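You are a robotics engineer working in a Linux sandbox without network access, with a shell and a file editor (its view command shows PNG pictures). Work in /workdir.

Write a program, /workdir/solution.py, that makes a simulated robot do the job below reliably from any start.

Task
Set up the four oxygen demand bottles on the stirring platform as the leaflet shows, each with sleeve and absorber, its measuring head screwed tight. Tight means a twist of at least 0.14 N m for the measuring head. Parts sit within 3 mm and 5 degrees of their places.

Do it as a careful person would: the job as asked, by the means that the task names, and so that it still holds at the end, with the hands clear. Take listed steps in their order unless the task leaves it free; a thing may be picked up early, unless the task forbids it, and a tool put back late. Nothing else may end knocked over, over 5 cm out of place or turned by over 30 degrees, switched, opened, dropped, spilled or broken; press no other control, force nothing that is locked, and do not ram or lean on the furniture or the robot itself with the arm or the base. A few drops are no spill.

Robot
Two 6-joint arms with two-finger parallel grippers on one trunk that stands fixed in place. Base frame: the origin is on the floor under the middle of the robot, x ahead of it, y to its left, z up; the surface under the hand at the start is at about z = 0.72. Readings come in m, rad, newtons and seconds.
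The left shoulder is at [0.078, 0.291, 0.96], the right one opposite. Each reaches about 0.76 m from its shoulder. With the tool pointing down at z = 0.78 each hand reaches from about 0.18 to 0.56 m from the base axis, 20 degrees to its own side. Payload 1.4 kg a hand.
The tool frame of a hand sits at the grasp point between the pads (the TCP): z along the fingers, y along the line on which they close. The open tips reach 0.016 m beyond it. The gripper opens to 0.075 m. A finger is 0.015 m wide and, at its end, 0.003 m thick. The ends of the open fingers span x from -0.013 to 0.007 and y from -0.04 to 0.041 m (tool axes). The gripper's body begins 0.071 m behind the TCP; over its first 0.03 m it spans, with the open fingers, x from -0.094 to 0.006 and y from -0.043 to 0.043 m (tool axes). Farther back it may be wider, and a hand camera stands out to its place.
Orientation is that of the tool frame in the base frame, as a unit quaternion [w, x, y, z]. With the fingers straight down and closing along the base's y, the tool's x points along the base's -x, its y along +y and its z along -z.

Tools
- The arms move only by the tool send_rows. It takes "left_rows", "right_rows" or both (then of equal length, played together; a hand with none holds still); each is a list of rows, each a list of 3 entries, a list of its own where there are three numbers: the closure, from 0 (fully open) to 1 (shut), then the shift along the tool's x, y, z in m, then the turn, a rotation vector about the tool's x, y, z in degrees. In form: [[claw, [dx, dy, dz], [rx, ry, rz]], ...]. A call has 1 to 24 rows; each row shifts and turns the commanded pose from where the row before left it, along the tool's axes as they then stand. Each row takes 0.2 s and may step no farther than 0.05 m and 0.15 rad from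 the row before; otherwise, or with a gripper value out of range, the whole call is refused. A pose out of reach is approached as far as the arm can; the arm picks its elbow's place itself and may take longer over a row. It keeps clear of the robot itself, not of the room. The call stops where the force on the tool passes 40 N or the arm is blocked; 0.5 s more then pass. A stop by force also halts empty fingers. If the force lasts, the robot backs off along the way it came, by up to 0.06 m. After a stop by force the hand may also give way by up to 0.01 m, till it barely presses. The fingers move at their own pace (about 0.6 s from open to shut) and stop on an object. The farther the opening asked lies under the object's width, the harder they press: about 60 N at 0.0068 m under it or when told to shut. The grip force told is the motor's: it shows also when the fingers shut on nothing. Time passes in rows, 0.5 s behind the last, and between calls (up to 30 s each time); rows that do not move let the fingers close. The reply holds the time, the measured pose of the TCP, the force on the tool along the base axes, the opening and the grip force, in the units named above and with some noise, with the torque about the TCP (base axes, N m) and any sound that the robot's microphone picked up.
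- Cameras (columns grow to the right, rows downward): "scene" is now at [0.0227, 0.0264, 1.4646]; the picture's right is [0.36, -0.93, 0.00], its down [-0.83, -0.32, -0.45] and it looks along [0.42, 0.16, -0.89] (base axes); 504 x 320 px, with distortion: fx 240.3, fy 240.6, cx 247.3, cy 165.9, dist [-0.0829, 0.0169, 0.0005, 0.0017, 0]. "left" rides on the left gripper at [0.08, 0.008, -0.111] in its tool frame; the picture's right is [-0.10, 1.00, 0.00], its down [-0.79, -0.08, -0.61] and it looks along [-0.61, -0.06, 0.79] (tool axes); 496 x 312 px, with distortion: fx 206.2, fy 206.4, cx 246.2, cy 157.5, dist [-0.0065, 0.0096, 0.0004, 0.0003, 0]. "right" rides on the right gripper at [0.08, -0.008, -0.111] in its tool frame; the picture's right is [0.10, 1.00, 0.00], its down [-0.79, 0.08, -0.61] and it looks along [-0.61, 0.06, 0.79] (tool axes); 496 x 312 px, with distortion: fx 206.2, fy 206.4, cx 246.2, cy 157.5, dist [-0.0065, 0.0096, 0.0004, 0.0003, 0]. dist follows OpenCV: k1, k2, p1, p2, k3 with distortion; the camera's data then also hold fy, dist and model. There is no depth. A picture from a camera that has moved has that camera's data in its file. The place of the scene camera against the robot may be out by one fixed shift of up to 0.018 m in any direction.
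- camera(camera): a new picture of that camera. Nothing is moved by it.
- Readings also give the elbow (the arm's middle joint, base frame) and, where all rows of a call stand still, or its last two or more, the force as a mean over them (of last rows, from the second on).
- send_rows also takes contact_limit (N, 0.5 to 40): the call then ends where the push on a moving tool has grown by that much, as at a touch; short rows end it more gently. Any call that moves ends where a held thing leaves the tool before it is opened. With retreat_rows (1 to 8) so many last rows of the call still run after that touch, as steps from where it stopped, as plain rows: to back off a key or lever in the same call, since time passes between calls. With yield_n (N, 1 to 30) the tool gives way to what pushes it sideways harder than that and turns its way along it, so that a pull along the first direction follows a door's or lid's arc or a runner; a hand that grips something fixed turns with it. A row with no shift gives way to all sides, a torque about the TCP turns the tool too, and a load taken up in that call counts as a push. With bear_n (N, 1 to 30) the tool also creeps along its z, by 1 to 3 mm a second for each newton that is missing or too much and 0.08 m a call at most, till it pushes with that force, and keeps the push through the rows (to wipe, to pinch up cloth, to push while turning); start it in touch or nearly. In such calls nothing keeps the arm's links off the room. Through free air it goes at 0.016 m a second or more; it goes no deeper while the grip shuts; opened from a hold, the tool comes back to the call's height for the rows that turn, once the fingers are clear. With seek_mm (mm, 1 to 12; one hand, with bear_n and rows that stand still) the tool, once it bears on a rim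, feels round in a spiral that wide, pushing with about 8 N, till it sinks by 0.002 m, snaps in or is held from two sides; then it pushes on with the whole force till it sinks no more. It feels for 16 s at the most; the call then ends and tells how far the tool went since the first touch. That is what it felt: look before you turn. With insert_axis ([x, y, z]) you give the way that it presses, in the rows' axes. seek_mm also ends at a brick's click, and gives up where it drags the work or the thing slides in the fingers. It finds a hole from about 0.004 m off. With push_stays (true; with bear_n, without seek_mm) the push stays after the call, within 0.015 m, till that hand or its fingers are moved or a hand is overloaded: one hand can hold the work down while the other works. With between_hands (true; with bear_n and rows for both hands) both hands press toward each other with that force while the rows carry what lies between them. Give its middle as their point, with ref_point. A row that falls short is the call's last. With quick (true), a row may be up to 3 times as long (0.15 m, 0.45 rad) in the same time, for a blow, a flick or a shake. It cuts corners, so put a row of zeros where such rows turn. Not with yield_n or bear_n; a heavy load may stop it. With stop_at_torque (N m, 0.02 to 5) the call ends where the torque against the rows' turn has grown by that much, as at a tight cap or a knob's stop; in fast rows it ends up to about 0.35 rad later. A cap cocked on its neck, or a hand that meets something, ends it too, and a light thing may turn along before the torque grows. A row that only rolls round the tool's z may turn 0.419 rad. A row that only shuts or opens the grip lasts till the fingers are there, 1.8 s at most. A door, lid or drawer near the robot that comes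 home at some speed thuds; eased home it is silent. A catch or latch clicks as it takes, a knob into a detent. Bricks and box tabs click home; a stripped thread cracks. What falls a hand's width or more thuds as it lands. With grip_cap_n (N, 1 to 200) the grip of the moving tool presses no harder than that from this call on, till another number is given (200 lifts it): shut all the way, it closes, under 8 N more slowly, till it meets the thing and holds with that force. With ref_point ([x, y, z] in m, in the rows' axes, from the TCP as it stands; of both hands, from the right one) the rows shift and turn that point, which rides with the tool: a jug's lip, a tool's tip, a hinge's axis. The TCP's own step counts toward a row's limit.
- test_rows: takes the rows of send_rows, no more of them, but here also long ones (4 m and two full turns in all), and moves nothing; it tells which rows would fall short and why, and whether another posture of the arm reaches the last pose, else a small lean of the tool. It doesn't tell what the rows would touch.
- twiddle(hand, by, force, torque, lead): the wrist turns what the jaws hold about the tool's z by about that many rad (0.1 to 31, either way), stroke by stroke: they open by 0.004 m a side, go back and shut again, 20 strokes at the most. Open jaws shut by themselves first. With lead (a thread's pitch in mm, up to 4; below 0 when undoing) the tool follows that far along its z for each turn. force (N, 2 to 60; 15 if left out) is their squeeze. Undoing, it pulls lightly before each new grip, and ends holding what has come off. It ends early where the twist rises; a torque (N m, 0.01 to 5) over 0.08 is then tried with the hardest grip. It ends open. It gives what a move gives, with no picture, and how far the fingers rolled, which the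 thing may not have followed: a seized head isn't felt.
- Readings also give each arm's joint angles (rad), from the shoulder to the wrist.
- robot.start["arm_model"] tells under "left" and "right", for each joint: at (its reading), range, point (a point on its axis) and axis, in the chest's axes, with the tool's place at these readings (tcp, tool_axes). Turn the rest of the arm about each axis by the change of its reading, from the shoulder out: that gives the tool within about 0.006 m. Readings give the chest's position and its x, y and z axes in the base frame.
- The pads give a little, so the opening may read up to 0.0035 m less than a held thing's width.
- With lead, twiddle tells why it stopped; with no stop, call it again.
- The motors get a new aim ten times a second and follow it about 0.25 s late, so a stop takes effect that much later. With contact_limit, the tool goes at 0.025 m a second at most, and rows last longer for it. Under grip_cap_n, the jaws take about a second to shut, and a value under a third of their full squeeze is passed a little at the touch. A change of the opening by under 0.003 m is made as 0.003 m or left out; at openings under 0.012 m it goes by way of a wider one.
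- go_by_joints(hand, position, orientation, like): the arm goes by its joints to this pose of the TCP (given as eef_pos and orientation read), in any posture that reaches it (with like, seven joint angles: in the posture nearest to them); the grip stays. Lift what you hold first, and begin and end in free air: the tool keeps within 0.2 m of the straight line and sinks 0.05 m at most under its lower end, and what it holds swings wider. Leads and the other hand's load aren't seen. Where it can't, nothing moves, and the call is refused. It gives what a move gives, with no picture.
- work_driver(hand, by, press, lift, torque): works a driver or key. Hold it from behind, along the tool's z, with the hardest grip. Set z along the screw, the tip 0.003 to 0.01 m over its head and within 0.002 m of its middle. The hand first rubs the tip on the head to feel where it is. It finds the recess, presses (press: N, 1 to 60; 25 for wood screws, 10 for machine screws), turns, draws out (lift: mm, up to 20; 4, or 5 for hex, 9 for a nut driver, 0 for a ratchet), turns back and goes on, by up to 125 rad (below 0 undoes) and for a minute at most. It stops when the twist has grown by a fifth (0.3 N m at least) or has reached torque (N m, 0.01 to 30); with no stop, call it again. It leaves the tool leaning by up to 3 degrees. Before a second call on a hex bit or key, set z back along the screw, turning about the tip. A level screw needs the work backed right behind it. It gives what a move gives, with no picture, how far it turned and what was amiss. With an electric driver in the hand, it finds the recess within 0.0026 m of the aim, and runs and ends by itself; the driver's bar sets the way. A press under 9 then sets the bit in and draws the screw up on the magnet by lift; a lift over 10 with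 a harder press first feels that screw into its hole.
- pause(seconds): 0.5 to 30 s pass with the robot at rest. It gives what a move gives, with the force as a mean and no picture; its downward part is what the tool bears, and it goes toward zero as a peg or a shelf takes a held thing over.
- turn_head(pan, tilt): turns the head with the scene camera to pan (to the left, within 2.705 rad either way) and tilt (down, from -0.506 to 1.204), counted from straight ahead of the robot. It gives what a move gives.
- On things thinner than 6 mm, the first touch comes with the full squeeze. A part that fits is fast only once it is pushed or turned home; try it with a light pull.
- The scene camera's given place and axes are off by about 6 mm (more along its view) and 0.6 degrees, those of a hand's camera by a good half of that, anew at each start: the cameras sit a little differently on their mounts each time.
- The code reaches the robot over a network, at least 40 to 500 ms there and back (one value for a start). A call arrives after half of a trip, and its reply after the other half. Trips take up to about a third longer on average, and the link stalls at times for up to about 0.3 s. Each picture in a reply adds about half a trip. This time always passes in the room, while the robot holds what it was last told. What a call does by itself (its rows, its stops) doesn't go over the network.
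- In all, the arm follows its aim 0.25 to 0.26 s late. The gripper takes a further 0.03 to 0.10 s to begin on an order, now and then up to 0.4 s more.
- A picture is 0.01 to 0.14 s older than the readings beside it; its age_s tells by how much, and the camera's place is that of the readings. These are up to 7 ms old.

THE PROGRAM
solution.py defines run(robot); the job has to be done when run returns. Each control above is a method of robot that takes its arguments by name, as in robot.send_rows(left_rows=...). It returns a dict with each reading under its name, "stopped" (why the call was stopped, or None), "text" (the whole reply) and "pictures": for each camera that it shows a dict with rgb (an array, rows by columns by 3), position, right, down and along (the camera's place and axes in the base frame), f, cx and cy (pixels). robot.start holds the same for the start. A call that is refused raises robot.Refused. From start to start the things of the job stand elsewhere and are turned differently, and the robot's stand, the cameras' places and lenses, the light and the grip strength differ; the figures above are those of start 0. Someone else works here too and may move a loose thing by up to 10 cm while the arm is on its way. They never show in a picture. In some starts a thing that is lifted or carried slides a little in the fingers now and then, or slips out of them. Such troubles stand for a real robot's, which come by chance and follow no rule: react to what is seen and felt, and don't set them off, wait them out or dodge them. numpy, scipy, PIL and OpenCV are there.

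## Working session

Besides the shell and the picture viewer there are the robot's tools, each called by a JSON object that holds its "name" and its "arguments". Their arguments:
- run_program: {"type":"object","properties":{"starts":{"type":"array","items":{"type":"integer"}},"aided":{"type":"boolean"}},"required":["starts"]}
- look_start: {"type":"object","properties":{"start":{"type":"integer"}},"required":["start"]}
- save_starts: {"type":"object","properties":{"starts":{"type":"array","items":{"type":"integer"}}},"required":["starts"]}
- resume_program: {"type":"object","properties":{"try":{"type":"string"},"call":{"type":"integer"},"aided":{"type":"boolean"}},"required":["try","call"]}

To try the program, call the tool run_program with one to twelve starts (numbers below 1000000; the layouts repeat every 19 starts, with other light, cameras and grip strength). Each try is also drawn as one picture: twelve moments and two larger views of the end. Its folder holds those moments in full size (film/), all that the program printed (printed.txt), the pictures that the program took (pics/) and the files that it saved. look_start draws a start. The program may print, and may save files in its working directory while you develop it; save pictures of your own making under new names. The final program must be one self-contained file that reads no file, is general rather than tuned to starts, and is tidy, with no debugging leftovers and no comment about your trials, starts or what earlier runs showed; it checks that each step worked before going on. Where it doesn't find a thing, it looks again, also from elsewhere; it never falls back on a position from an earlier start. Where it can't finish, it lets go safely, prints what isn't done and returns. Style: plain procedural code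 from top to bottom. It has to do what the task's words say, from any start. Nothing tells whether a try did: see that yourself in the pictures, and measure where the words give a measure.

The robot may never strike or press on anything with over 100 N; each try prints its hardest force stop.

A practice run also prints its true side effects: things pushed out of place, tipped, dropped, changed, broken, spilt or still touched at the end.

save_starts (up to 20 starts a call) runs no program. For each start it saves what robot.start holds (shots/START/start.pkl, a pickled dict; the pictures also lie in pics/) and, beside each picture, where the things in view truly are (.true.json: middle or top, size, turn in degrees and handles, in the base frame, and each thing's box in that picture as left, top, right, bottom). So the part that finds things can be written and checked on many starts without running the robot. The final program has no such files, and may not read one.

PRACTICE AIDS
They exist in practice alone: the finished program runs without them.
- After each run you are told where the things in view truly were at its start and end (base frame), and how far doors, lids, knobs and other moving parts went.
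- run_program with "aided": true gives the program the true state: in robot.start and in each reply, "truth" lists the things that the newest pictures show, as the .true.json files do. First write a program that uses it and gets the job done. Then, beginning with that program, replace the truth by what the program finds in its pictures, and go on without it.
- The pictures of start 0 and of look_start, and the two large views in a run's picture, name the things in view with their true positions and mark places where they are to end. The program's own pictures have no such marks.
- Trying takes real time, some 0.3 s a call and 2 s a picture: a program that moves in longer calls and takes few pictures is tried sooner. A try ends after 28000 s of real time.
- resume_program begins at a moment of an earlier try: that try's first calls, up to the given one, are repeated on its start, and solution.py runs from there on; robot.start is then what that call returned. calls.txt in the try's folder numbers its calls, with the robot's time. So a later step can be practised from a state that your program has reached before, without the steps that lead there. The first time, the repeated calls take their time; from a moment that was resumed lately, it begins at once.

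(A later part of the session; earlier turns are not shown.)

```bash
cd /workdir && cat src/a_head.py src/b_belief.py
```

```text
"""Set up four oxygen demand bottles on the stirring platform.

The parts are found in the pictures by colour and outline. One Kalman filter holds their places
together with the errors of the arms and cameras, and every picture refines it. Following the
leaflet, the bottles go into the rings, the sleeves into the necks and the absorbers into the
sleeves; then each head is run down its thread and tightened while the other hand holds the bottle.
"""
import itertools
import re

import cv2
import numpy as np
from numpy.lib.stride_tricks import sliding_window_view
from scipy.linalg import block_diag
from scipy.spatial.transform import Rotation

UP = np.array([0.0, 0.0, 1.0])
TABLE = 0.72
SIDE = {'left': 1.0, 'right': -1.0}
OTHER = {'left': 'right', 'right': 'left'}

# Every part is round. Profiles are (radius, height) in mm, from the foot up the outside.
# The collar is the dark foot of a head, and all that shows well of one that stands on its top.
KINDS = ('ring', 'head', 'sleeve', 'bottle', 'absorber')
PROFILE = {kind: np.array(points) / 1000 for kind, points in {
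    'ring': [[29, 0], [35.1, 0], [35.1, 14], [30.7, 14], [29, 0]],
    'head': [[0, 0], [22.4, 0], [23.65, 1], [23.65, 17], [25.85, 17.1], [25.9, 49.8], [23, 54],
             [0, 54]],
    'sleeve': [[0, 0], [6.9, 0], [9.7, 4.5], [9.7, 34.1], [15.1, 34.1], [15.1, 37], [10.9, 37],
               [10.9, 46], [7.8, 46], [6.5, 45], [6.5, 4], [0, 4]],
    'bottle': [[0, 0], [24.6, 0], [26.8, 1.9], [26.8, 82.4], [24.2, 91], [19.3, 99], [14.7, 104.5],
               [14.9, 112.5], [15.5, 113], [15.5, 122], [14.7, 125], [11.5, 125], [11.5, 100],
               [0, 100]],
    'absorber': [[0, 0], [5.93, 0], [5.93, 49.5], [5.5, 50], [0, 50]],
    'collar': [[0, 0], [22.4, 0], [23.65, 1], [23.65, 17], [0, 17]],
}.items()}
CREASES = {'ring': [1, 2, 3], 'head': [4], 'sleeve': [8], 'bottle': [11]}
STRIPES = {'absorber': np.arange(0.008, 0.033, 0.004)}
SOFTNESS = dict.fromkeys(PROFILE, 0.0002) | {'bottle': 0.0005, 'absorber': 0.0001}
RADIUS = {kind: profile[:, 0].max() for kind, profile in PROFILE.items()}
HEIGHT = {kind: profile[:, 1].max() for kind, profile in PROFILE.items()}
LEVEL = {'ring': TABLE + 0.028, 'head': TABLE, 'sleeve': TABLE, 'bottle': TABLE,
         'absorber': TABLE + 0.007}

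# The angles from upright at which a fallen part may come to rest.
FALLEN = {'ring': [], 'bottle': [90], 'sleeve': [80.5], 'absorber': [90], 'head': [90, 180]}

# How a part is held: the closure before the grip, the squeeze, the least opening in the grip, its
# weight, how far above the grip the hand is clear of it, and how far the grip's height may be out.
GRIP = {kind: dict(zip(('claw', 'squeeze', 'least', 'weight', 'hover', 'leeway'), values))
        for kind, values in {'bottle': (0.0, 60, 0.04, 2.5, 0.08, 0.004),
                             'sleeve': (0.3, 3, 0.008, 0.0, 0.045, 0.0015),
                             'absorber': (0.5, 10, 0.006, 0.0, 0.035, 0.0012),
                             'head': (0.0, 60, 0.04, 0.6, 0.05, 0.0025)}.items()}

# What a part goes onto; the height of its foot over that thing's foot when it is clear of it, at
# its rim, to be let go and at rest; and how far from the middle it may be lowered.
FIT = {kind: dict(zip(('on', 'clear', 'rim', 'let go', 'rest', 'aside'), values)) for kind, values in {
    'bottle': ('ring', 0.014, 0.014, -0.002, 0.0, 0.0013),
    'sleeve': ('bottle', 0.125, 0.125, 0.099, 0.091, 0.0012),
    'absorber': ('sleeve', 0.046, 0.046, 0.011, 0.004, 0.0007),
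    'head': ('bottle', 0.145, 0.128, 0.116, 0.119, 0.001)}.items()}
SCREWED_HEIGHT, THREAD_TURN, THREAD_LEAD = 0.111, 4 * np.pi, 0.004 / (2 * np.pi)

# The arms, in joint angles from the shoulder to the wrist.
LOWEST = np.array([-1.7, -1.4, 0.48, -1.47, 0.25, -1.95])
HIGHEST = np.array([2.0, 1.9, 2.85, 1.47, 2.9, 1.95])
STIFFNESS = np.array([80.0, 80.0, 80.0, 10.0, 10.0, 10.0])
FRICTION = np.radians([0.2, 0.55, 0.27, 0.2, 0.2, 0.2])
PLAY = np.radians([0.17, 0.08, 0.08, 0.12, 0.12, 0.12])
FULL_OPENING = 0.075

# A finger's outline as its camera sees it: x, distance outward from the pad, z (tool axes).
FINGER = np.array([[6.7, 18.4, -39.3], [6.7, 11.4, -22.3], [6.7, 7, -11.4], [6.7, 2.46, 14.9],
                   [6.7, 0, 15.6], [-4.1, 0, 16.7], [-17.9, 0, 1.7], [-44.5, 0, -40.3]]) / 1000

# Balls that cover the hand: x, y, z, radius. Those of a finger count y from its pad.
FINGER_BALLS = np.array([
    [1, 1.5, 13, 3], [3, 3, 2, 4], [-9, 3, 2, 4], [2, 5, -11, 6], [-17, 5, -11, 6], [0, 8, -24, 8],
    [-24, 7, -24, 8], [-4, 11, -39, 11], [-20, 11, -39, 11], [-34, 11, -39, 11], [-6, 12, -56, 13],
    [-28, 12, -56, 13], [-50, 12, -58, 13], [-76, 12, -62, 12]]) / 1000
PALM_BALLS = np.array(
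    [[x, y, -76, 13] for x in (-5, -31, -57, -83) for y in (-32, 0, 32)]
    + [[-44, 0, z, 31] for z in (-105, -135, -166, -190)]
    + [[-82, 0, -92, 18], [-90, 0, -166, 36], [-108, 0, -166, 34], [83, 0, -117, 17]]
    + [[x, 0, -120, 8] for x in (5, 25, 45, 62)]) / 1000

# Obstacles are upright rounded boxes: x, y, heading, half length, half width, rounding, top.
CHEST = [0.0, 0.0, 0.0, 0.155, 0.43, 0.0, 0.86]
BODY = [[0.0, 0.0, 0.0, 0.155, 0.43, 0.015, 0.875], [0.0, 0.0, 0.0, 0.0, 0.0, 0.07, 1.5],
        [0.06, 0.3, 0.0, 0.0, 0.0, 0.075, 1.02], [0.06, -0.3, 0.0, 0.0, 0.0, 0.075, 1.02]]

job = {}
belief = {}
arms = {}
things = []


# ---------------------------------------------------------------- geometry

def rotation(vector):
    return cv2.Rodrigues(np.array(vector, float))[0]


def unit(vectors):
    return vectors / (np.linalg.norm(vectors, axis=-1, keepdims=True) + 1e-12)


def ramp(value, zero, one):
    return np.clip((value - zero) / (one - zero), 0, 1).astype(np.float32)


def heading(angle):
    return np.stack([np.cos(angle), np.sin(angle), np.zeros_like(angle)], -1)


def bearing(start, end):
    return np.arctan2(end[..., 1] - start[..., 1], end[..., 0] - start[..., 0])


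def distance(a, b):
    return np.hypot(a[..., 0] - b[..., 0], a[..., 1] - b[..., 1])


def shoulder(hand):
    return np.array([0.06, 0.3 * SIDE[hand], 0.96])


def tool(azimuth, tilt):
    """Tool axes with a level closing line; the fingers lean from straight down toward azimuth."""
    azimuth, tilt = np.broadcast_arrays(azimuth, tilt)
    out, cos, sin = heading(azimuth), np.cos(tilt)[..., None], np.sin(tilt)[..., None]
    return np.stack([-out * cos - UP * sin, np.cross(UP, out), out * sin - UP * cos], -1)


def azimuth_and_tilt(axes):
    azimuth = np.arctan2(-axes[0, 1], axes[1, 1])
    return azimuth, np.arctan2(axes[:, 2] @ heading(azimuth), -axes[2, 2])


def upright(axis):
    return axis[2] > 0.9


def pitch(axis, azimuth):
    """How far a part's axis leans from upright toward this azimuth."""
    return np.arctan2(heading(azimuth) @ axis, axis[2])


def aligned(axis, azimuth):
    """The nearest azimuth at which the fingers close squarely on a part with this axis."""
    if abs(axis[2]) > 0.9:
        return azimuth
    along = np.arctan2(axis[1], axis[0])
    return along + np.pi * np.round((azimuth - along) / np.pi)


def fallen_frames(kind, step):
    """The axes that a fallen part may have, at headings this many degrees apart."""
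    return [tool(np.radians(angle), np.radians(180 - lean))
            for lean in FALLEN[kind] for angle in range(0, 360, step if lean < 180 else 360)]


def resting_feet(kind, spots, axis):
    """Where the foot of a part is if it rests on the bench with its middle over each spot."""
    depth = (PROFILE[kind] @ [np.hypot(*axis[:2]), -axis[2]]).max()
    level = LEVEL[kind] if upright(axis) else TABLE + depth
    return (spots - axis * HEIGHT[kind] / 2) * [1, 1, 0] + UP * level


def forward(hand, q):
    """The TCP, the tool axes and the Jacobian at these joint angles."""
    side = SIDE[hand]
    steps = [(0, 0, 0), (0.02, 0, 0), (0, 0, 0.264), (0.245, 0, 0.06), (0.074, 0, 0), (0, 0, 0)]
    hinges = np.array([(0, 0, -side), (0, 1, 0), (0, 1, 0), (0, 1, 0), (0, 0, side), (-side, 0, 0)])
    point, axes, pivots, spins = shoulder(hand), np.eye(3), [], []
    for step, hinge, angle in zip(steps, hinges, q - np.radians([0, 0, 90, 0, 90, 0])):
        point = point + axes @ step
        pivots.append(point)
        spins.append(axes @ hinge)
        axes = axes @ rotation(hinge * angle)
    axes = axes @ rotation([0, np.pi / 2, 0])
    point = point + axes @ [0.044, 0, 0.1663]
    return point, axes, np.hstack([np.cross(spins, point - np.array(pivots)), spins]).T


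def inverse(hand, point, axes):
    """Joint angles with the elbow up, for one pose or arrays of poses; a far pose is drawn in."""
    wrist = point - 0.1663 * axes[..., 2] - 0.044 * axes[..., 0] - shoulder(hand)
    swing = np.arctan2(wrist[..., 1], wrist[..., 0])
    out, across = heading(swing), heading(swing + np.pi / 2)
    x, z = [((axes[..., k] * out).sum(-1), (axes[..., k] * across).sum(-1), axes[..., 2, k])
            for k in (0, 2)]
    pitch = np.arctan2(z[0], z[2]) % (2 * np.pi) - np.pi / 2
    yaw, cos, sin = np.arcsin(np.clip(z[1], -1, 1)), np.cos(pitch), np.sin(pitch)
    roll = np.arctan2(np.cos(yaw) * x[1] + np.sin(yaw) * (sin * x[2] - cos * x[0]),
                      -sin * x[0] - cos * x[2])
    reach = np.hypot(wrist[..., 0], wrist[..., 1]) - 0.02 - 0.074 * cos
    rise = wrist[..., 2] + 0.074 * sin
    upper, fore, crank = 0.264, np.hypot(0.245, 0.06), np.arctan2(0.06, 0.245)
    bend = np.arccos(np.clip((reach ** 2 + rise ** 2 - upper ** 2 - fore ** 2) / (2 * upper * fore),
                             -1, np.cos(LOWEST[2] - crank)))
    lift = np.arctan2(reach, rise) - np.arctan2(fore * np.sin(bend), upper + fore * np.cos(bend))
    elbow = bend + crank
    return np.stack([-SIDE[hand] * swing, lift, elbow, pitch - lift - elbow + np.pi / 2,
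                     np.pi / 2 + SIDE[hand] * yaw, -SIDE[hand] * roll], -1)


def arm_balls(hand, point, axes, opening):
    """Centres and radii of the balls of the fingers, then of the palm, then of the forearm."""
    finger = FINGER_BALLS + [0, opening / 2, 0, 0]
    local = np.vstack([finger, finger * [1, -1, 1, 1], PALM_BALLS])
    q = inverse(hand, point, axes)
    out, lift, fore = heading(-SIDE[hand] * q[..., 0]), q[..., 1:2], q[..., 1:2] + q[..., 2:3]
    elbow = shoulder(hand) + out * (0.02 + 0.264 * np.sin(lift)) + UP * 0.264 * np.cos(lift)
    root = elbow + 0.06 * (UP * np.sin(fore) - out * np.cos(fore))
    along = out * np.sin(fore) + UP * np.cos(fore)
    forearm = np.stack([elbow] + [root + along * d for d in (0.06, 0.12, 0.18, 0.245)], -2)
    centres = point[..., None, :] + local[:, :3] @ np.swapaxes(axes, -1, -2)
    return np.concatenate([centres, forearm], -2), np.r_[local[:, 3], .06, .045, .04, .04, .045]


def box_gap(centres, radii, boxes):
    """The least distance of each set of balls from the boxes."""
    x, y, angle, length, width, rounding, top = np.reshape(boxes, (-1, 7)).T
    dx, dy = centres[..., 0:1] - x, centres[..., 1:2] - y
    along = np.abs(dx * np.cos(angle) + dy * np.sin(angle)) - length
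    across = np.abs(dy * np.cos(angle) - dx * np.sin(angle)) - width
    aside = np.hypot(np.maximum(along, 0), np.maximum(across, 0)) - rounding
    above = centres[..., 2:3] - top
    gap = np.hypot(np.maximum(aside, 0), np.maximum(above, 0))
    gap += np.minimum(np.maximum(aside, above), 0)
    return (gap.min(-1, initial=1.0) - radii).min(-1)


def ball_gap(centres, radii, other_centres, other_radii):
    """The least distance of each set of balls from one other set."""
    squares = ((centres ** 2).sum(-1)[..., None] + (other_centres ** 2).sum(-1)
               - 2 * centres @ other_centres.T)
    return (np.sqrt(np.maximum(squares, 0)) - radii[:, None] - other_radii).min((-1, -2))


# ---------------------------------------------------------------- what the robot believes

def new_unknowns(mean, sigma):
    """Add numbers to the filter and return where they sit in it."""
    at = len(belief['mean']) + np.arange(len(mean))
    belief['mean'] = np.r_[belief['mean'], mean]
    belief['cov'] = block_diag(belief['cov'], np.diag(np.square(sigma)))
    return at


def loosen(at, sigma):
    belief['cov'][at, at] += np.square(sigma)


def restate(at, mean, sigma, slopes=None):
    """Replace some numbers; they follow the other unknowns by their slopes, give or take sigma."""
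    slopes = np.zeros((len(at), len(belief['mean']))) if slopes is None else slopes
    link = slopes @ belief['cov']
    belief['mean'][at] = mean
    belief['cov'][at, :], belief['cov'][:, at] = link, link.T
    belief['cov'][np.ix_(at, at)] = link @ slopes.T + np.diag(np.square(sigma))


def begin_belief():
    """An arm's errors are 6 joint offsets, 6 that change as it moves, and shifts of tool and base."""
    belief.update(mean=np.zeros(0), cov=np.zeros((0, 0)), spare=[])
    belief['scene'] = new_unknowns(np.zeros(6), [0.008] * 3 + [0.01] * 3)
    for hand in SIDE:
        sigma = np.r_[np.radians([0.5, 0.5, 0.5, 3, 3, 3]), PLAY, [0.003] * 3, 0.005, 0.005, 0.003]
        arms[hand] = {'at': new_unknowns(np.zeros(18), sigma), 'claw': 0.0, 'load': 0.0,
                      'borne': 0.0, 'bias': np.zeros(6), 'parked': False}


def take_readings(reply):
    """Store the arms' readings; the farther an arm has moved, the less is known of its play."""
    for hand, arm in arms.items():
        q = np.delete(reply[hand + '_joint angles'], 2)
        point, _, jacobian = forward(hand, q)
        lever = jacobian[:3]
        q += lever.T @ np.linalg.solve(lever @ lever.T + 0.01 * np.eye(3),
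                                       reply[hand + '_eef_pos'] - point)
        moved = np.maximum(np.abs(q - arm.get('q', q)) - 0.001, 0)
        kept = np.exp(-moved.sum() - moved / [0.01, 0.3, 0.3, 0.3, 0.3, 0.3])
        at = arm['at'][6:12]
        belief['mean'][at] *= kept
        belief['cov'][at, :] *= kept[:, None]
        belief['cov'][:, at] *= kept
        loosen(at, PLAY * np.sqrt(1 - kept ** 2))
        arm.update(q=q, opening=reply[hand + '_opening'], squeeze=reply[hand + '_grasp_force'],
                   twist=reply[hand + '_wrist_torque'][2])


def sag(hand, q, weight):
    """By how much the joints' aim must lead for the hand to carry this weight."""
    return forward(hand, q)[2][2] * weight / STIFFNESS if weight else np.zeros(6)


def joint_errors(hand):
    """True joint angles less those read, with the bending under the load."""
    arm = arms[hand]
    errors = belief['mean'][arm['at']]
    return errors[:6] + errors[6:12] - 0.18 * sag(hand, arm['q'], arm['borne'])


def true_pose(hand, q):
    """The true TCP, tool axes and Jacobian at these readings."""
    point, axes, jacobian = forward(hand, q + joint_errors(hand))
    errors = belief['mean'][arms[hand]['at']]
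    return point + axes @ errors[12:15] + errors[15:], axes, jacobian


def hand_frame(hand):
    """The true TCP and tool axes, and how they shift and turn with each unknown of the filter."""
    point, axes, jacobian = true_pose(hand, arms[hand]['q'])
    slopes = np.zeros((6, len(belief['mean'])))
    slopes[:, arms[hand]['at']] = np.hstack([jacobian, jacobian, np.eye(6, 3) @ axes, np.eye(6, 3)])
    return point, axes, slopes


def joints_for(hand, point, axes):
    """The readings at which the hand truly has this pose."""
    errors = belief['mean'][arms[hand]['at']]
    return inverse(hand, point - axes @ errors[12:15] - errors[15:], axes) - joint_errors(hand)


def joint_margin(hand, point, axes):
    """How far the joints stay from their limits at a pose; zero or less if it is out of reach."""
    q = joints_for(hand, point, axes)
    q[..., 2] += min(joint_errors(hand)[2], 0)
    return np.minimum(q - LOWEST, HIGHEST - q).min(-1)


def carried(slopes, lever):
    """The slopes of a frame, taken at a point that rides with it."""
    return np.vstack([slopes[:3] + np.cross(slopes[3:].T, lever).T, slopes[3:]])


def thing_frame(thing):
    """A thing's foot, its axes and their slopes; a held thing's numbers count from the hand."""
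    x = belief['mean'][thing['at']]
    if thing['hand']:
        point, axes, slopes = hand_frame(thing['hand'])
    else:
        point, axes, slopes = np.zeros(3), np.eye(3), np.zeros((6, len(belief['mean'])))
    axes = axes @ thing['frame']
    slopes = carried(slopes, axes @ x[:3])
    slopes[:3, thing['at'][:3]] = axes
    slopes[3:, thing['at'][3:]] = axes[:, :2]
    return point + axes @ x[:3], axes @ rotation([x[3], x[4], 0]), slopes


def looseness(thing):
    """The covariance by which a thing may shift and swing, on the bench or in the grip."""
    if thing['hand']:
        x, _, z = belief['mean'][thing['at'][:3]]
        swing = 0.04 * np.array([z, 0, -x, 0, 1])
        return np.diag([0.0015, 0.0002, 0.002, 0.003, 0]) ** 2 + np.outer(swing, swing)
    shift = np.diag([0.003, 0.003, 0.0005]) @ thing['frame'] @ np.eye(3, 5)
    up = thing['frame'][2]
    swing = 0.06 * np.r_[np.cross(up, [0, 0, -HEIGHT[thing['kind']] / 2]), up[:2]]
    return shift.T @ shift + np.outer(swing, swing)


def unsettle(thing, share=1.0):
    belief['cov'][np.ix_(thing['at'], thing['at'])] += share ** 2 * looseness(thing)


def foot(thing):
    return thing_frame(thing)[0] if thing['hand'] else thing['frame'] @ belief['mean'][thing['at'][:3]]


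def foot_and_axis(thing):
    place, axes, _ = thing_frame(thing)
    return place, axes[:, 2]


def middle_of(thing):
    place, axis = foot_and_axis(thing)
    return place + axis * HEIGHT[thing['kind']] / 2


def rest_at(thing, place, frame, sigma, slopes):
    """Take a thing to rest at a place, which follows the other unknowns by its slopes."""
    thing.update(frame=frame, hand=None, on=None)
    sigma = np.r_[np.abs(frame.T) @ sigma[:3], sigma[3] + 0.06 * np.abs(frame[2, :2])]
    restate(thing['at'], np.r_[place @ frame, 0, 0], sigma, np.eye(5, 3) @ frame.T @ slopes)


def every(kind):
    return [thing for thing in things if thing['kind'] == kind]


def loose(kind):
    return [thing for thing in every(kind) if not thing['on'] and not thing['hand']]


def held(hand):
    return next((thing for thing in things if thing['hand'] == hand), None)
```

```bash
cd /workdir && cat src/d_motion.py src/f_survey.py src/h_run.py
```

```text
# ---------------------------------------------------------------- moving

def short_of(start, end, metres, radians):
    """The pose that lies so far short of the end of a row."""
    step, turn = start[0] - end[0], Rotation.from_matrix(end[1].T @ start[1]).as_rotvec()
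    return (end[0] + unit(step) * min(metres, np.linalg.norm(step)),
            end[1] @ rotation(unit(turn) * min(radians, np.linalg.norm(turn))))


def play(hand, aims, **options):
    """Send the hand through these aims for its joints; False if it didn't get through."""
    robot, arm = job['robot'], arms[hand]
    path, rows = [arm['aim']], []
    for aim in np.clip(aims, LOWEST - 0.05, HIGHEST + 0.05):
        move = forward(hand, aim)[2] @ (aim - path[-1])
        count = max(np.linalg.norm(move[:3]) / 0.04, np.linalg.norm(move[3:]) / 0.13,
                    np.abs(aim - path[-1]).max() / 0.12)
        path += list(np.linspace(path[-1], aim, int(count) + 2)[1:])
    poses = [forward(hand, aim)[:2] for aim in path]
    for (start, axes), (end, end_axes) in zip(poses, poses[1:]):
        turn = Rotation.from_matrix(axes.T @ end_axes).as_rotvec(degrees=True)
        rows.append([float(arm['claw']), ((end - start) @ axes).tolist(), turn.tolist()])
    for first in range(0, len(rows), 24):
        try:
            reply = robot.send_rows(**{hand + '_rows': rows[first:first + 24]}, **options)
        except robot.Refused:
            return False
        take_readings(reply)
        arm.update(aim=path[:first + 25][-1], parked=False)
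        if reply['stopped']:
            arm['aim'] = arm['q'].copy()
            take_readings(robot.pause(seconds=1.0))
            return False
        short = re.search(r'row (\d+):.*?short by ([\d.]+) m and ([\d.]+) rad', reply['text'])
        if short:
            row, lack = first + int(short[1]), (float(short[2]), float(short[3]))
            arm['aim'] = inverse(hand, *short_of(poses[row - 1], poses[row], *lack))
            return False
    return True


def spare_lead(hand):
    """By how much the aim leads the joints, beyond what the sag takes."""
    arm = arms[hand]
    return arm['aim'] - arm['q'] - sag(hand, arm['q'], arm['borne'])


def follow(hand, goals, press=0.0):
    """Lead the joints through these angles: each aim runs ahead by the friction and by the sag."""
    arm = arms[hand]
    last, aims = arm['q'], []
    lead = np.clip(spare_lead(hand) - arm['bias'], -FRICTION, FRICTION)
    weights = np.linspace(arm['borne'], arm['load'] - press, min(len(goals), 3) + 1)
    for i, goal in enumerate(goals):
        lead = np.clip(lead + (goal - last) * FRICTION / 0.002, -FRICTION, FRICTION)
        aims.append(goal + lead + arm['bias'] + sag(hand, goal, weights[:i + 2][-1]))
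        last = goal
    arm['borne'] = weights[-1]
    return play(hand, aims)


def line(hand, point, axes, step=0.012, press=0.0):
    start, start_axes, _ = hand_frame(hand)
    turn = Rotation.from_matrix(start_axes.T @ axes).as_rotvec()
    count = max(np.linalg.norm(point - start) / step, np.linalg.norm(turn) / 0.08)
    shares = np.linspace(0, 1, int(count) + 3)[1:, None]
    turned = start_axes @ Rotation.from_rotvec(shares * turn).as_matrix()
    return follow(hand, joints_for(hand, start + shares * (point - start), turned), press)


def lift(hand, rise, step=0.012, press=0.0):
    point, axes, _ = hand_frame(hand)
    return line(hand, point + UP * rise, axes, step, press)


def work_down(hand, drop):
    """Sink the aim as a whole while it circles, which frees the joints and what sits on a rim."""
    point, axes, _ = hand_frame(hand)
    shares = np.r_[np.linspace(0.1, 1, 10), 1]
    circle = heading(12 * shares) * 0.003 * np.sin(np.pi * shares)[:, None]
    steps = joints_for(hand, point - np.outer(drop * shares, UP), axes) - joints_for(hand, point, axes)
    steps[:, 3:5] += circle[:, :2] / 0.2
    return play(hand, arms[hand]['aim'] + steps)


def settle(hand, point, axes, lever=(0, 0, 0), aside=0.0007, above=0.002):
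    """Trim the hand, by the wrist where that will do, till the lever's end is where it belongs."""
    arm = arms[hand]
    for _ in range(10):
        now, now_axes, _ = hand_frame(hand)
        error = point + axes @ lever - now - now_axes @ lever
        if np.hypot(*error[:2]) < aside and abs(error[2]) < above or np.abs(error).max() > 0.025:
            break
        whole = joints_for(hand, point, axes) - arm['q']
        slopes = carried(forward(hand, arm['q'])[2], now_axes @ lever)
        step = np.r_[0, 0, 0, np.linalg.solve(slopes[:2, 3:5], error[:2]), 0]
        if abs(error[2] - slopes[2] @ step) > above or np.abs(step - whole)[3:].max() > 0.02:
            step = whole * (np.abs(whole) > [0.002, 0.002, 0.002, 0, 0, 0])
        lead = np.clip(spare_lead(hand) - arm['bias'], -FRICTION, FRICTION)
        change = 0.8 * (step + FRICTION * np.sign(step) - lead) * (np.abs(step) > 0.0012)
        room = FRICTION + 0.03 - np.sign(change) * spare_lead(hand)
        change = np.sign(change) * np.clip(room, 0, np.abs(change))
        if np.abs(change).max() < 1e-4 or not play(hand, arm['aim'] + np.outer([0.5, 1], change)):
            break
    excess = spare_lead(hand) - np.clip(spare_lead(hand), -FRICTION, FRICTION)
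    arm['bias'] = excess / max(1, np.abs(excess).max() / 0.02)
    return np.linalg.norm(error) < 0.004 + above


def set_claw(hand, closure, **options):
    arms[hand]['claw'] = closure
    play(hand, [arms[hand]['aim']], **options)


def gap_of(closure):
    return FULL_OPENING * (1 - closure)


def cargo_balls(hand):
    """Balls that cover what the hand holds, in the tool frame."""
    thing = held(hand)
    if not thing:
        return np.zeros((0, 3)), np.zeros(0)
    (point, axes, _), (place, frame, _) = hand_frame(hand), thing_frame(thing)
    radius, height = RADIUS[thing['kind']], HEIGHT[thing['kind']]
    centres = place + np.outer(np.linspace(0.5 * radius, height - 0.5 * radius, 5), frame[:, 2])
    return (centres - point) @ axes, np.full(5, 1.12 * radius)


def swept_balls(hand, points, axes):
    centres, radii = arm_balls(hand, points, axes, arms[hand]['opening'])
    cargo, sizes = cargo_balls(hand)
    cargo = points[..., None, :] + cargo @ np.swapaxes(axes, -1, -2)
    return np.concatenate([centres, cargo], -2), np.r_[radii, sizes]


def balls_now(hand):
    return swept_balls(hand, *hand_frame(hand)[:2])


def to_polar(hand, point, axes):
    """Reach, swing and height about the shoulder, the tool's turn from the swing, and its tilt."""
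    azimuth, tilt = azimuth_and_tilt(axes)
    swing = bearing(shoulder(hand), point)
    return np.array([distance(shoulder(hand), point), swing, point[2],
                     (azimuth - swing + np.pi) % (2 * np.pi) - np.pi, tilt])


def from_polar(hand, polar):
    reach, swing, height, turn, tilt = np.moveaxis(np.asarray(polar, float), -1, 0)
    points = shoulder(hand) * [1, 1, 0] + heading(swing) * reach[..., None] + UP * height[..., None]
    return points, tool(swing + turn, tilt)


def route(hand, corners):
    """Joint angles along these polar corners, and by how much they miss the clearance wanted."""
    path = [corners[0]]
    for corner in corners[1:]:
        count = np.abs((corner - path[-1]) / [0.03, 0.075, 0.025, 0.1, 0.07]).max()
        path += list(np.linspace(path[-1], corner, int(np.ceil(count)) + 1)[1:])
    joints = np.clip(joints_for(hand, *from_polar(hand, path + path[-1:])), LOWEST, HIGHEST)
    poses = [true_pose(hand, q)[:2] for q in joints]
    centres, radii = swept_balls(hand, *[np.array(part) for part in zip(*poses)])
    clutter = TABLE + (0.115 if len(loose('bottle')) else 0.05)
    gaps = np.stack([box_gap(centres, radii, obstacles()),
                     ball_gap(centres, radii, *balls_now(OTHER[hand])) - 0.015,
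                     (centres[..., 2] - radii).min(-1) - clutter], 1)
    wanted = 0.025
    for end in (0, -1):
        away = distance(centres[:, 0], centres[end, 0])[:, None]
        wanted = np.minimum(wanted, gaps[end] - 0.002 + np.maximum(away - 0.01, 0) * [0.3, 0.3, 1.5])
    return joints[1:], np.maximum(wanted - gaps, 0).max(0) @ [1, 1, 0.2]


def lowest_route(hand, point, axes):
    """Joint angles that rise, cross over and come down to a pose, by the lowest clear way."""
    start, end = to_polar(hand, *hand_frame(hand)[:2]), to_polar(hand, point, axes)
    lowest, best = min(start[2], end[2]), (None, np.inf)
    for extra, inner in itertools.product(np.arange(0, 1.12 - lowest, 0.025), (1.0, 0.3)):
        up, down = start.copy(), end.copy()
        up[2], down[2] = max(start[2], lowest + extra), max(end[2], lowest + extra)
        drawn_in = [np.r_[min(inner, up[0], down[0]), corner[1], max(up[2], down[2]), corner[3:]]
                    for corner in (up, down) if inner < 1]
        joints, lack = route(hand, [start, up, *drawn_in, down, end])
        if lack < best[1] - 0.001:
            best = joints, lack
        if best[1] <= 0.001:
            break
    return best[0]


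def travel(hand, point, axes):
    """Go to a pose through free air, where a long lead can only mean that the aim is misjudged."""
    arm = arms[hand]
    for _ in range(3):
        arm['bias'] = arm['bias'] * 0.5
        through = follow(hand, lowest_route(hand, point, axes))
        if np.abs(spare_lead(hand)).max() < 0.06:
            break
        arm['aim'] = arm['aim'] - spare_lead(hand)
    return through and np.linalg.norm(hand_frame(hand)[0] - point) < 0.03


def parking_pose(hand):
    return from_polar(hand, [0.24, 1.4 * SIDE[hand], 1.03, 0, 0.15])


def go_home(hand):
    """Go to the parking pose by the joints, which also sets right what is known of the arm's aim."""
    robot, (point, axes) = job['robot'], parking_pose(hand)
    aim = inverse(hand, point, axes)
    try:
        take_readings(robot.go_by_joints(
            hand=hand, position=point.tolist(), like=np.insert(aim, 2, 0).tolist(),
            orientation=np.roll(Rotation.from_matrix(axes).as_quat(), 1).tolist()))
    except robot.Refused:
        return
    arms[hand].update(aim=aim, bias=np.zeros(6), parked=True)


def park(*hands):
    """Bring hands beside the robot, out of each other's way and out of the scene picture."""
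    for hand, _ in itertools.product(hands, range(3)):
        if not arms[hand]['parked']:
            travel(hand, *parking_pose(hand))
            if np.linalg.norm(hand_frame(hand)[0] - parking_pose(hand)[0]) < 0.1:
                go_home(hand)


# ---------------------------------------------------------------- looking around

# Reach, swing, height, turn and tilt, as for the left hand.
SEARCH_POSES = [
    ('left', [(0.26, 0.6, 1.02, 0, 0.25), (0.26, -0.3, 1.0, 0, 0.25), (0.4, -0.7, 0.97, 0.7, 0.3),
              (0.36, 0.1, 0.97, -0.6, 0.6)]),
    ('right', [(0.26, 0, 1.02, 0, 0.25), (0.3, -0.7, 1.0, 0, 0.25), (0.42, -0.9, 0.97, 0.7, 0.3),
               (0.36, -0.2, 0.97, -0.6, 0.6)]),
    ('left', [(0.22, 1.1, 0.98, 0, 0.0), (0.34, 0.6, 0.98, 0.3, 0.2), (0.22, 0.2, 0.98, 0, 0.0),
              (0.22, -0.5, 0.98, -0.5, 0.0)]),
    ('right', [(0.22, 0.3, 0.98, 0, 0.0), (0.34, -0.3, 0.98, 0.5, 0.2), (0.24, -0.7, 0.98, -0.3, 0.0)])]


def wake_up(robot):
    """Clear the scene camera's view and find where the hands' cameras sit."""
    job.clear()
    job.update(robot=robot, random=np.random.default_rng(0), leaflet=[], racks=[],
               failed={kind: [] for kind in KINDS})
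    things.clear()
    begin_belief()
    take_readings(robot.start)
    first = {}
    for hand, arm in arms.items():
        picture = robot.start['pictures'][hand]
        point, axes, _ = forward(hand, arm['q'])
        arm['mount'] = (picture['position'] - point) @ axes, axes.T @ picture_axes(picture)
        first[hand] = new_view(hand, picture)
        arm['aim'] = arm['q'].copy()
    for hand in SIDE:
        go_home(hand)
        park(hand)
        locate_mount(hand, [first[hand], photograph(hand)])
    take_readings(robot.turn_head(pan=0.2, tilt=1.03))


def sweep_bench(hand, poses):
    """Take pictures with a hand's camera from these polar poses, given as for the left hand."""
    park(OTHER[hand])
    views = []
    for pose in poses:
        travel(hand, *from_polar(hand, np.multiply(pose, [1, SIDE[hand], 1, SIDE[hand], 1])))
        views.append(keep(look(hand)))
    park(hand)
    return [view for view in views if view['trusted']]


def missing():
    return [kind for kind in KINDS if len(every(kind)) < 4]


def overview():
    """A scene picture with both hands out of it."""
    park(*SIDE)
    job['overview'] = look('scene')
    return job['overview']


def close_up(hand, spot, steep=False):
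    """A list of the picture, if any, that a hand can take of a spot from near by."""
    park(OTHER[hand])
    pose = steep and viewpoint(hand, spot, steepness=0.7) or viewpoint(hand, spot)
    return [look(hand)] if pose and travel(hand, *pose) else []


def doubtful():
    """What has been missed in several pictures; once mapped, the rings are taken to stay."""
    return [thing for thing in things if thing['missed'] >= 3 and not thing['on']
            and (thing['kind'] != 'ring' or 'homes' not in job)]


def find_again(views, kind):
    """Seek the lost parts of a kind, which may have fallen; close-ups settle how they lie."""
    cues = [(kind, 0.8 * HEIGHT[kind]), ('collar' if kind == 'head' else kind, RADIUS[kind])]
    spots = likely_spots(views, kind, cues)
    spots, merit = spots[~unchanged(spots) & (box_gap(spots[:, None], 0.0, BODY) > 0)], None
    for _ in range(8):
        if merit is None:
            spots = spots[untaken(kind, spots)]
            if len(every(kind)) == 4 or not len(spots):
                return
            merit = likeness(views, kind, spots, [np.eye(3)] + fallen_frames(kind, 20)).max(0)
            spots, merit = spots[merit > 0.1], merit[merit > 0.1]
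        if merit.max(initial=0) < 0.2:
            return
        spot = spots[merit.argmax()]
        near = distance(spots, spot) < 2.2 * RADIUS[kind]
        score, place, frame = best_fit(views, kind, spots[near])
        if score > 0.5:
            middle = place + frame[:, 2] * HEIGHT[kind] / 2
            for hand in SIDE:
                views += [keep(view) for view in close_up(hand, middle, True) if view['trusted']]
            score, place, frame = best_fit(views, kind, spots[near])
        if score > (0.8 if kind == 'absorber' else 0.68):
            add_thing(kind, place, frame)
            merit = None
        else:
            merit[near] = 0


def search(views):
    """Find what is missing from the map, from more and more sides; False if something stays so."""
    for count, (hand, poses) in enumerate(SEARCH_POSES):
        views += sweep_bench(hand, poses)
        if not count:
            continue
        for thing in doubtful():
            forget(thing)
        for kind in missing():
            if 'homes' not in job:
                detect(views, kind, 0.25)
            if 'homes' in job or count == len(SEARCH_POSES) - 1:
                find_again(views, kind)
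        if not missing():
            return True
    return False


def survey():
    """Map the bench: first from the head, then with each hand, which also gauges the arms."""
    view = overview()
    detect([view], 'ring', 0.3)
    if len(every('ring')) == 4:
        job['leaflet'] = find_leaflet(view)
    for kind in ('head', 'sleeve', 'bottle'):
        detect([view], kind, 0.35)
    found = search([digest(view)])
    if found:
        view = overview()
        job['leaflet'] = job['leaflet'] or find_leaflet(view)
        job['racks'] = stand_of('absorber', 0.087, 0.023) + find_holder(view)
        job['first picture'] = view['rgb']
        job['homes'] = np.array([foot(thing) for thing in things])
    return found


# ---------------------------------------------------------------- the job

def clear_the_way():
    """Move aside the parts that the bottles would shut in."""
    for _ in range(6):
        review()
        if not any(move_aside(part, row_of('ring')[0] + UP * FIT[kind]['rest'], with_bottles_in)
                   for kind in ('sleeve', 'head') for part in loose(kind) if shut_in(part)):
            return


def follow_leaflet():
    """Do the leaflet's steps in their order, and stop at one that can't be finished."""
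    for kind in FIT:
        for _ in range(16):
            review()
            if not vacant(kind) or not loose(kind):
                break
            fill(kind)
            for head in every('head'):
                if head['on'] and 'tight' not in head:
                    head['tight'] = screw_on(head)
        if vacant(kind):
            return


def shortfalls():
    """What isn't done, by what was felt at each step and by a last look at the platform."""
    view = overview()
    notes = [f'{4 - len(every(kind))} of the {kind}s not found' for kind in missing()]
    for kind in FIT:
        count = sum(not thing['on'] for thing in every(kind)) + 4 - len(every(kind))
        notes += [f'{count} of the {kind}s not in place'] * (count > 0)
    for head in [head for head in every('head') if head['on']]:
        if not head.get('tight'):
            notes.append(f'the head at {foot(head)[:2].round(2)} is not known to be tight')
        if not shows(view, head) and not inspect(head):
            notes.append(f'the head at {foot(head)[:2].round(2)} is no longer seen on its bottle')
    return notes


def run(robot):
    wake_up(robot)
    if survey():
        clear_the_way()
        follow_leaflet()
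    notes = shortfalls()
    park(*SIDE)
    print('Not done: ' + '; '.join(notes) if notes else 'Done: four bottles set up, with their heads tight.')
```

```bash
cd /workdir && cat src/g_handle.py
```

```text
# ---------------------------------------------------------------- taking and placing

def attach(thing, hand):
    """From now on count a gripped thing from the hand; the pads have centred it between them."""
    (point, axes, hand_slopes), (place, own_axes, slopes) = hand_frame(hand), thing_frame(thing)
    out = unit(np.cross(axes[:, 1], own_axes[:, 2]))
    frame = np.column_stack([out, axes[:, 1], np.cross(out, axes[:, 1])])
    slopes = frame.T @ (slopes - carried(hand_slopes, place - point))[:3] * [[1], [0], [1]]
    restate(thing['at'], np.r_[(place - point) @ frame * [1, 0, 1], 0, 0],
            [0.0007, 0.0003, 0.0005, 0.008, 0.015], np.eye(5, 3) @ slopes)
    arms[hand]['load'] = GRIP[thing['kind']]['weight']
    thing.update(frame=axes.T @ frame, hand=hand, on=None)


def detach(thing, support, frame=np.eye(3)):
    """A thing that is let go should rest on its support or, without one, on the bench below it."""
    kind, (place, _, slopes) = thing['kind'], thing_frame(support or thing)
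    place[2] = place[2] + FIT[kind]['rest'] if support else resting_feet(kind, place, frame[:, 2])[2]
    rest_at(thing, place, frame, [FIT[kind]['aside']] * 2 + [0.004 if support else 0.0005, 0.02],
            slopes[:3] * [[1], [1], [0]])


def stand(thing, support):
    """Note that a thing is known to rest upright on this support."""
    place, _, slopes = thing_frame(support)
    restate(thing['at'][2:], [place[2] + FIT[thing['kind']]['rest'], 0, 0], [0.0004, 0.006, 0.006],
            slopes[2:5] * [[1], [0], [0]])
    thing['on'] = support


def holding(hand, kind):
    return GRIP[kind]['least'] < arms[hand]['opening'] < 2 * RADIUS[kind] + 0.006


def close_in(hand, kind, marks, pose, hover):
    """Bring the open fingers down to a pose, if one of the marks shows and there still is room."""
    if not travel(hand, pose()[0] + UP * hover, pose()[1]):
        return False
    if not shown(marks, [hand]) and marks and not shown(marks, [hand]):
        marks[0]['missed'] += 3
        return False
    balls = arm_balls(hand, *pose(), arms[hand]['opening'])
    if marks and box_gap(*balls, obstacles([foot(marks[0])])) < -0.002:
        return False
    settle(hand, pose()[0] + UP * hover, pose()[1], aside=0.002, above=0.004)
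    line(hand, *pose())
    leeway = GRIP[kind]['leeway']
    if settle(hand, *pose(), aside=0.0012, above=leeway + 0.001):
        look(hand)
        if settle(hand, *pose(), (0, 0, 0.008), 0.0008, leeway):
            return True
    lift(hand, hover)
    return False


def take(part, hand, azimuth, slant):
    """Grip a part and lift it clear; False, with the hand empty and clear, if that didn't work."""
    kind, grip = part['kind'], GRIP[part['kind']]
    park(OTHER[hand])
    set_claw(hand, grip['claw'], grip_cap_n=grip['squeeze'])
    if not close_in(hand, kind, [part], lambda: grip_pose(kind, *foot_and_axis(part), azimuth, slant),
                    grip['hover']):
        return False
    set_claw(hand, 1.0)
    attach(part, hand)
    if holding(hand, kind):
        lift(hand, 0.045, 0.008)
    return holding(hand, kind)


def held_at(hand, place, azimuth, axis=UP):
    """The hand's pose that gives the held part this place and axis, and the lever to its foot."""
    (point, axes, _), (spot, own_axis) = hand_frame(hand), foot_and_axis(held(hand))
    lever, own_axis, azimuth = (spot - point) @ axes, own_axis @ axes, aligned(axis, azimuth)
    axes = tool(azimuth, np.arctan2(-own_axis[0], -own_axis[2]) - pitch(axis, azimuth))
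    return place - axes @ lever, axes, lever


def watch(hand, spot):
    """Bring the other hand's camera to see a spot from the side; return the cameras that see it."""
    other = OTHER[hand]
    pose = viewpoint(other, spot, camera_frame({'camera': hand})[0])
    if pose:
        set_claw(other, 0.0)
        if travel(other, *pose):
            return [hand, other]
    park(other)
    return [hand, 'scene']


def line_up(hand, place, way, cameras, support, aside):
    """Trim till the cameras show the held part at its place; False if they don't show the two."""
    part = held(hand)
    if np.linalg.norm(place() - foot(part)) > 0.015:
        line(hand, *held_at(hand, place(), *way)[:2], 0.006)
    for _ in range(5):
        settle(hand, *held_at(hand, place(), *way), aside=0.7 * aside, above=0.0015)
        unsettle(part, 0.15)
        views = [look(camera) for camera in cameras]
        if not all(any(shows(view, thing) for view in views) for thing in (part, support) if thing):
            return False
        error = place() - foot(part)
        if np.hypot(*error[:2]) < aside and abs(error[2]) < 0.0025:
            break
    return np.hypot(*error[:2]) < 2.5 * aside and abs(error[2]) < 0.004


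def lower(hand, place, way, slack):
    """Lower the held part's foot to a place; False if it is held up by more than the slack."""
    part = held(hand)
    line(hand, *held_at(hand, place, *way)[:2], 0.004)
    for _ in range(2):
        if foot(part)[2] - place[2] > slack:
            work_down(hand, 0.006)
    return foot(part)[2] - place[2] < slack


def insert(hand, support, way, cameras):
    """Lower the held part into or onto its support; where it lands on the rim, aim a little anew."""
    part = held(hand)
    fit = FIT[part['kind']]

    def at(height):
        return lambda: foot(support) + UP * height + heading(way[0]) * beyond * fit['aside']

    def deepest():
        point, axes, _ = hand_frame(hand)
        tips = point[2] + (FINGER[4:7] @ axes[2]).min()
        return max(fit['let go'], fit['rim'] + 0.0025 + foot(part)[2] - tips)

    for beyond in (0, -0.8, -2.5, 2):
        if not holding(hand, part['kind']):
            return False
        unsettle(part, 0.7)
        if (line_up(hand, at(fit['clear'] + 0.012), way, cameras, support, 0.002)
                and line_up(hand, at(fit['rim'] + 0.004), way, cameras, support, fit['aside'])
                and lower(hand, at(fit['rim'] - 0.009)(), way, 0.005)):
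            lower(hand, at(deepest())(), way, 0.004)
            if foot(part)[2] < at(max(deepest(), fit['rest']) + 0.005)()[2]:
                return True
        lift(hand, at(fit['clear'] + 0.012)()[2] - foot(part)[2], 0.006)
        unsettle(part, 1.5)
        unsettle(support, 0.7)
    return False


def let_go(hand, support, frame=np.eye(3)):
    """Take the weight off the hand, open it and lift it clear of the part."""
    part = held(hand)
    arms[hand]['load'] = 0.0
    lift(hand, 0.0)
    detach(part, support, frame)
    set_claw(hand, GRIP[part['kind']]['claw'])
    lift(hand, GRIP[part['kind']]['hover'], 0.008)


def inspect(thing):
    """Look at a thing with one hand's camera after the other; whether one of them shows it."""
    hands = sorted(SIDE, key=lambda hand: distance(shoulder(hand), foot(thing)))
    return any(shows(view, thing) for hand in hands for view in close_up(hand, middle_of(thing), thing['kind'] == 'absorber'))


def plugged(view, sleeve):
    """Whether a view shows a sleeve in whose mouth something covers the red of the bore."""
    mouth = pixels(view, foot(sleeve)[None] + UP * HEIGHT['sleeve'])
    return (shows(view, sleeve) and view['fits'][id(sleeve)]['share'] > 0.4
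            and sample(view['free'], mouth)[0] > 0.99 and sample(view['maps']['sleeve'], mouth)[0] < 0.1)


def seated(part, support, cameras):
    """Whether some camera shows a part upright in the middle of its support, at the right height."""
    for hand in (None, *SIDE):
        detach(part, support)
        views = close_up(hand, middle_of(part)) if hand else [look(camera) for camera in cameras]
        place, axis = foot_and_axis(part)
        right = (distance(place, foot(support)) < 0.0045 and axis[2] > np.cos(0.08)
                 and abs(place[2] - foot(support)[2] - FIT[part['kind']]['rest']) < 0.0035)
        if any(right and shows(view, part) or part['kind'] == 'absorber' and plugged(view, support)
               for view in views):
            if not right:
                detach(part, support)
            stand(part, support)
            return True
    part['missed'] += 3
    return False


def put_on(hand, support, azimuth):
    """Carry the held part to its support, put it in or on, and see that it sits right."""
    part = held(hand)
    fit = FIT[part['kind']]
    above = held_at(hand, foot(support) + UP * (fit['clear'] + 0.02), azimuth)[:2]
    if not travel(hand, *above) or not holding(hand, part['kind']):
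        return False
    cameras = watch(hand, foot(support) + UP * (fit['rim'] + 0.005))
    if not insert(hand, support, (azimuth, UP), cameras) and holding(hand, part['kind']):
        return False
    let_go(hand, support)
    return seated(part, support, cameras)


def put_down(hand, place, azimuth, frame):
    """Stand or lay the held part at a free place, with the axes of this frame."""
    part, way = held(hand), (azimuth, frame[:, 2])
    park(OTHER[hand])
    above = held_at(hand, place + UP * 0.05, *way)[:2]
    if not any(holding(hand, part['kind']) and travel(hand, *above) for _ in range(2)):
        return False
    cameras = watch(hand, place + frame[:, 2] * HEIGHT[part['kind']] / 2 + UP * 0.015)
    if not holding(hand, part['kind']):
        return False
    unsettle(part, 0.7)
    height = 0.027 if part['kind'] == 'absorber' else 0.012
    line_up(hand, lambda: place + UP * height, way, cameras, None, 0.001)
    lower(hand, place - UP * 0.002, way, 0.004)
    let_go(hand, None, frame)
    return shown([part], cameras)


def carry_out(part, support, carry):
    """Take a part and put it on a support or, without one, on the bench."""
    hand, kind, home, frame = carry['hand'], part['kind'], foot(part), part['frame']
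    if not take(part, hand, carry['take'], carry['slant']):
        job['failed'][kind].append((home, hand, carry['slant'], carry['take']))
    elif (put_on(hand, support, carry['give']) if support
          else put_down(hand, carry['end'], carry['give'], carry['frame'])):
        return True
    else:
        job['failed'][kind].append((carry['end'], hand, carry['slant'], carry['give']))
    if part['hand'] and holding(hand, kind):
        put_down(hand, home, carry['take'], frame)
    recover(part, hand)
    return False


def recover(part, hand):
    """After a failed step, get the hand empty and clear."""
    if part['hand']:
        arms[hand]['load'] = 0.0
        forget(part)
        set_claw(hand, GRIP[part['kind']]['claw'])
        lift(hand, GRIP[part['kind']]['hover'])


def review():
    """Strike off what is no longer at its place and look for it; False if something stays lost."""
    for thing in doubtful():
        if not inspect(thing):
            forget(thing)
    return not missing() or search([overview()])


def shift(part):
    """Try to lay a part that can't be gripped squarely out in the open; False if there is no way."""
    kind, plan = part['kind'], plan_shift(part, overview())
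    if not plan:
        return False
    hand, claw, azimuth, tilt, (point, axes) = plan
    set_claw(hand, claw, grip_cap_n=GRIP[kind]['squeeze'])
    if close_in(hand, kind, [part], lambda: pinch_pose(middle_of(part), azimuth, tilt), 0.05):
        set_claw(hand, 1.0)
        forget(part)
        lift(hand, 0.06, 0.008)
        if arms[hand]['opening'] > GRIP[kind]['least'] and travel(hand, point + UP * 0.05, axes):
            look(hand)
            line(hand, point + UP * 0.003, axes, 0.008)
        set_claw(hand, claw)
        lift(hand, 0.05, 0.008)
    return True


def move_aside(part, end, later):
    """Bring a part to where it is easier to take; False if there is no way to."""
    carry = plan_detour(part, overview(), end, later)
    if np.isfinite(carry['cost']):
        carry_out(part, None, carry)
        return True
    return part['kind'] != 'bottle' and not upright(foot_and_axis(part)[1]) and shift(part)


def fill(kind):
    """Bring a part of this kind to the next support that waits for one, or else a step nearer."""
    part, support, carry = next_carry(kind)
    if carry['direct']:
        carry_out(part, support, carry)
    else:
        move_aside(part, carry['end'], obstacles)


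# ---------------------------------------------------------------- screwing

def turn(hand, head, grip, start, end, press=0.0, lead=0.0):
    """Swing the hand about the head's axis from one azimuth to another."""
    azimuths = np.linspace(start, end, int(abs(end - start) / 0.07) + 3)[1:]
    points, axes = turning_pose(head, azimuths, *grip)
    return follow(hand, joints_for(hand, points + np.outer(azimuths - start, UP * lead), axes), press)


def shaken(head):
    """Note that a head and its bottle may have shifted together, and that the head may have sunk."""
    bottle = head['on']
    loosen(bottle['at'], [0.001, 0.001, 0, 0.005, 0.005])
    place, axes, slopes = thing_frame(bottle)
    lever = axes[:, 2] * (foot(head)[2] - place[2])
    restate(head['at'], np.r_[place + lever, belief['mean'][bottle['at'][3:]]],
            [0.0004, 0.0004, 0.0008, 0.005, 0.005], carried(slopes, lever)[:5])


def regrip(hand, head, grip, start, end):
    """Open, swing back, look at the head and grip it anew."""
    set_claw(hand, 0.15)
    turn(hand, head, grip, end, start)
    settle(hand, *turning_pose(head, start, *grip), aside=0.0012)
    shaken(head)
    look(hand)
    settle(hand, *turning_pose(head, start, *grip), aside=0.001)


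def slack_of(head):
    """How far a head stands above the end of its thread."""
    return foot(head)[2] - foot(head['on'])[2] - SCREWED_HEIGHT


def run_down(head, total, press):
    """Turn a head with one hand, pressing on it so that its bottle stands fast in the ring."""
    plan = plan_strokes(head)
    if not plan:
        return False
    hand, grip, start, end = plan
    park(OTHER[hand])
    set_claw(hand, 0.1, grip_cap_n=60)
    if not close_in(hand, 'head', [head, head['on']], lambda: turning_pose(head, start, *grip), 0.05):
        return False
    for strokes_left in reversed(range(int(np.ceil(total / (start - end))))):
        set_claw(hand, 1.0)
        give = forward(hand, arms[hand]['q'])[2][2] ** 2 @ (1 / STIFFNESS)
        force = min(press, 0.065 / give)
        lift(hand, 0.0, press=force)
        lead = THREAD_LEAD * (slack_of(head) > 0)
        turn(hand, head, grip, start, end, force, lead)
        belief['mean'][head['at'][2]] -= lead * (start - end)
        line(hand, *turning_pose(head, end, *grip))
        if strokes_left:
            regrip(hand, head, grip, start, end)
    set_claw(hand, 0.1)
    lift(hand, 0.05, 0.008)
    shaken(head)
    look(hand)
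    return force


def tighten(head, plan):
    """Hold the bottle with one hand and turn the head with the other till both feel it stop."""
    hand, grip, start, end, hold = plan
    holder, bottle, tight = OTHER[hand], head['on'], False
    park(*SIDE)
    set_claw(holder, 0.08, grip_cap_n=60)
    if not close_in(holder, 'bottle', [bottle, head], lambda: holding_pose(bottle, *hold), 0.11):
        return False
    set_claw(holder, 1.0)
    set_claw(hand, 0.15, grip_cap_n=60)
    if holding(holder, 'bottle') and close_in(hand, 'head', [], lambda: turning_pose(head, start, *grip), 0.035):
        for _ in range(36):
            set_claw(hand, 1.0)
            azimuth = start
            while azimuth > end + 0.01 and not tight and holding(hand, 'head'):
                turn(hand, head, grip, azimuth, azimuth - 0.06)
                azimuth -= 0.06
                tight = arms[hand]['twist'] - arms[holder]['twist'] > 1.3
            turn(hand, head, grip, azimuth, azimuth + 0.05)
            if tight or not holding(hand, 'head'):
                break
            regrip(hand, head, grip, start, azimuth + 0.05)
        set_claw(hand, 0.15)
        lift(hand, 0.035, 0.008)
    park(hand)
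    set_claw(holder, 0.08)
    lift(holder, 0.11, 0.01)
    return tight


def screw_on(head):
    """Run a head down its thread and make it tight; True once that has been felt and seen."""
    total, failed = THREAD_TURN + 0.8, []
    for _ in range(4):
        if run_down(head, total, 7.0):
            plan = len(failed) < 3 and plan_tightening(head, failed)
            tight = tighten(head, plan) if plan else run_down(head, 2.5, 26.0) > 18
            shaken(head)
            loosen(head['at'][2], 0.003)
            if inspect(head) and tight and slack_of(head) < 0.0025:
                return True
            failed += [plan] if plan else []
        total = max(slack_of(head), 0) / THREAD_LEAD + 0.8
    return False
```

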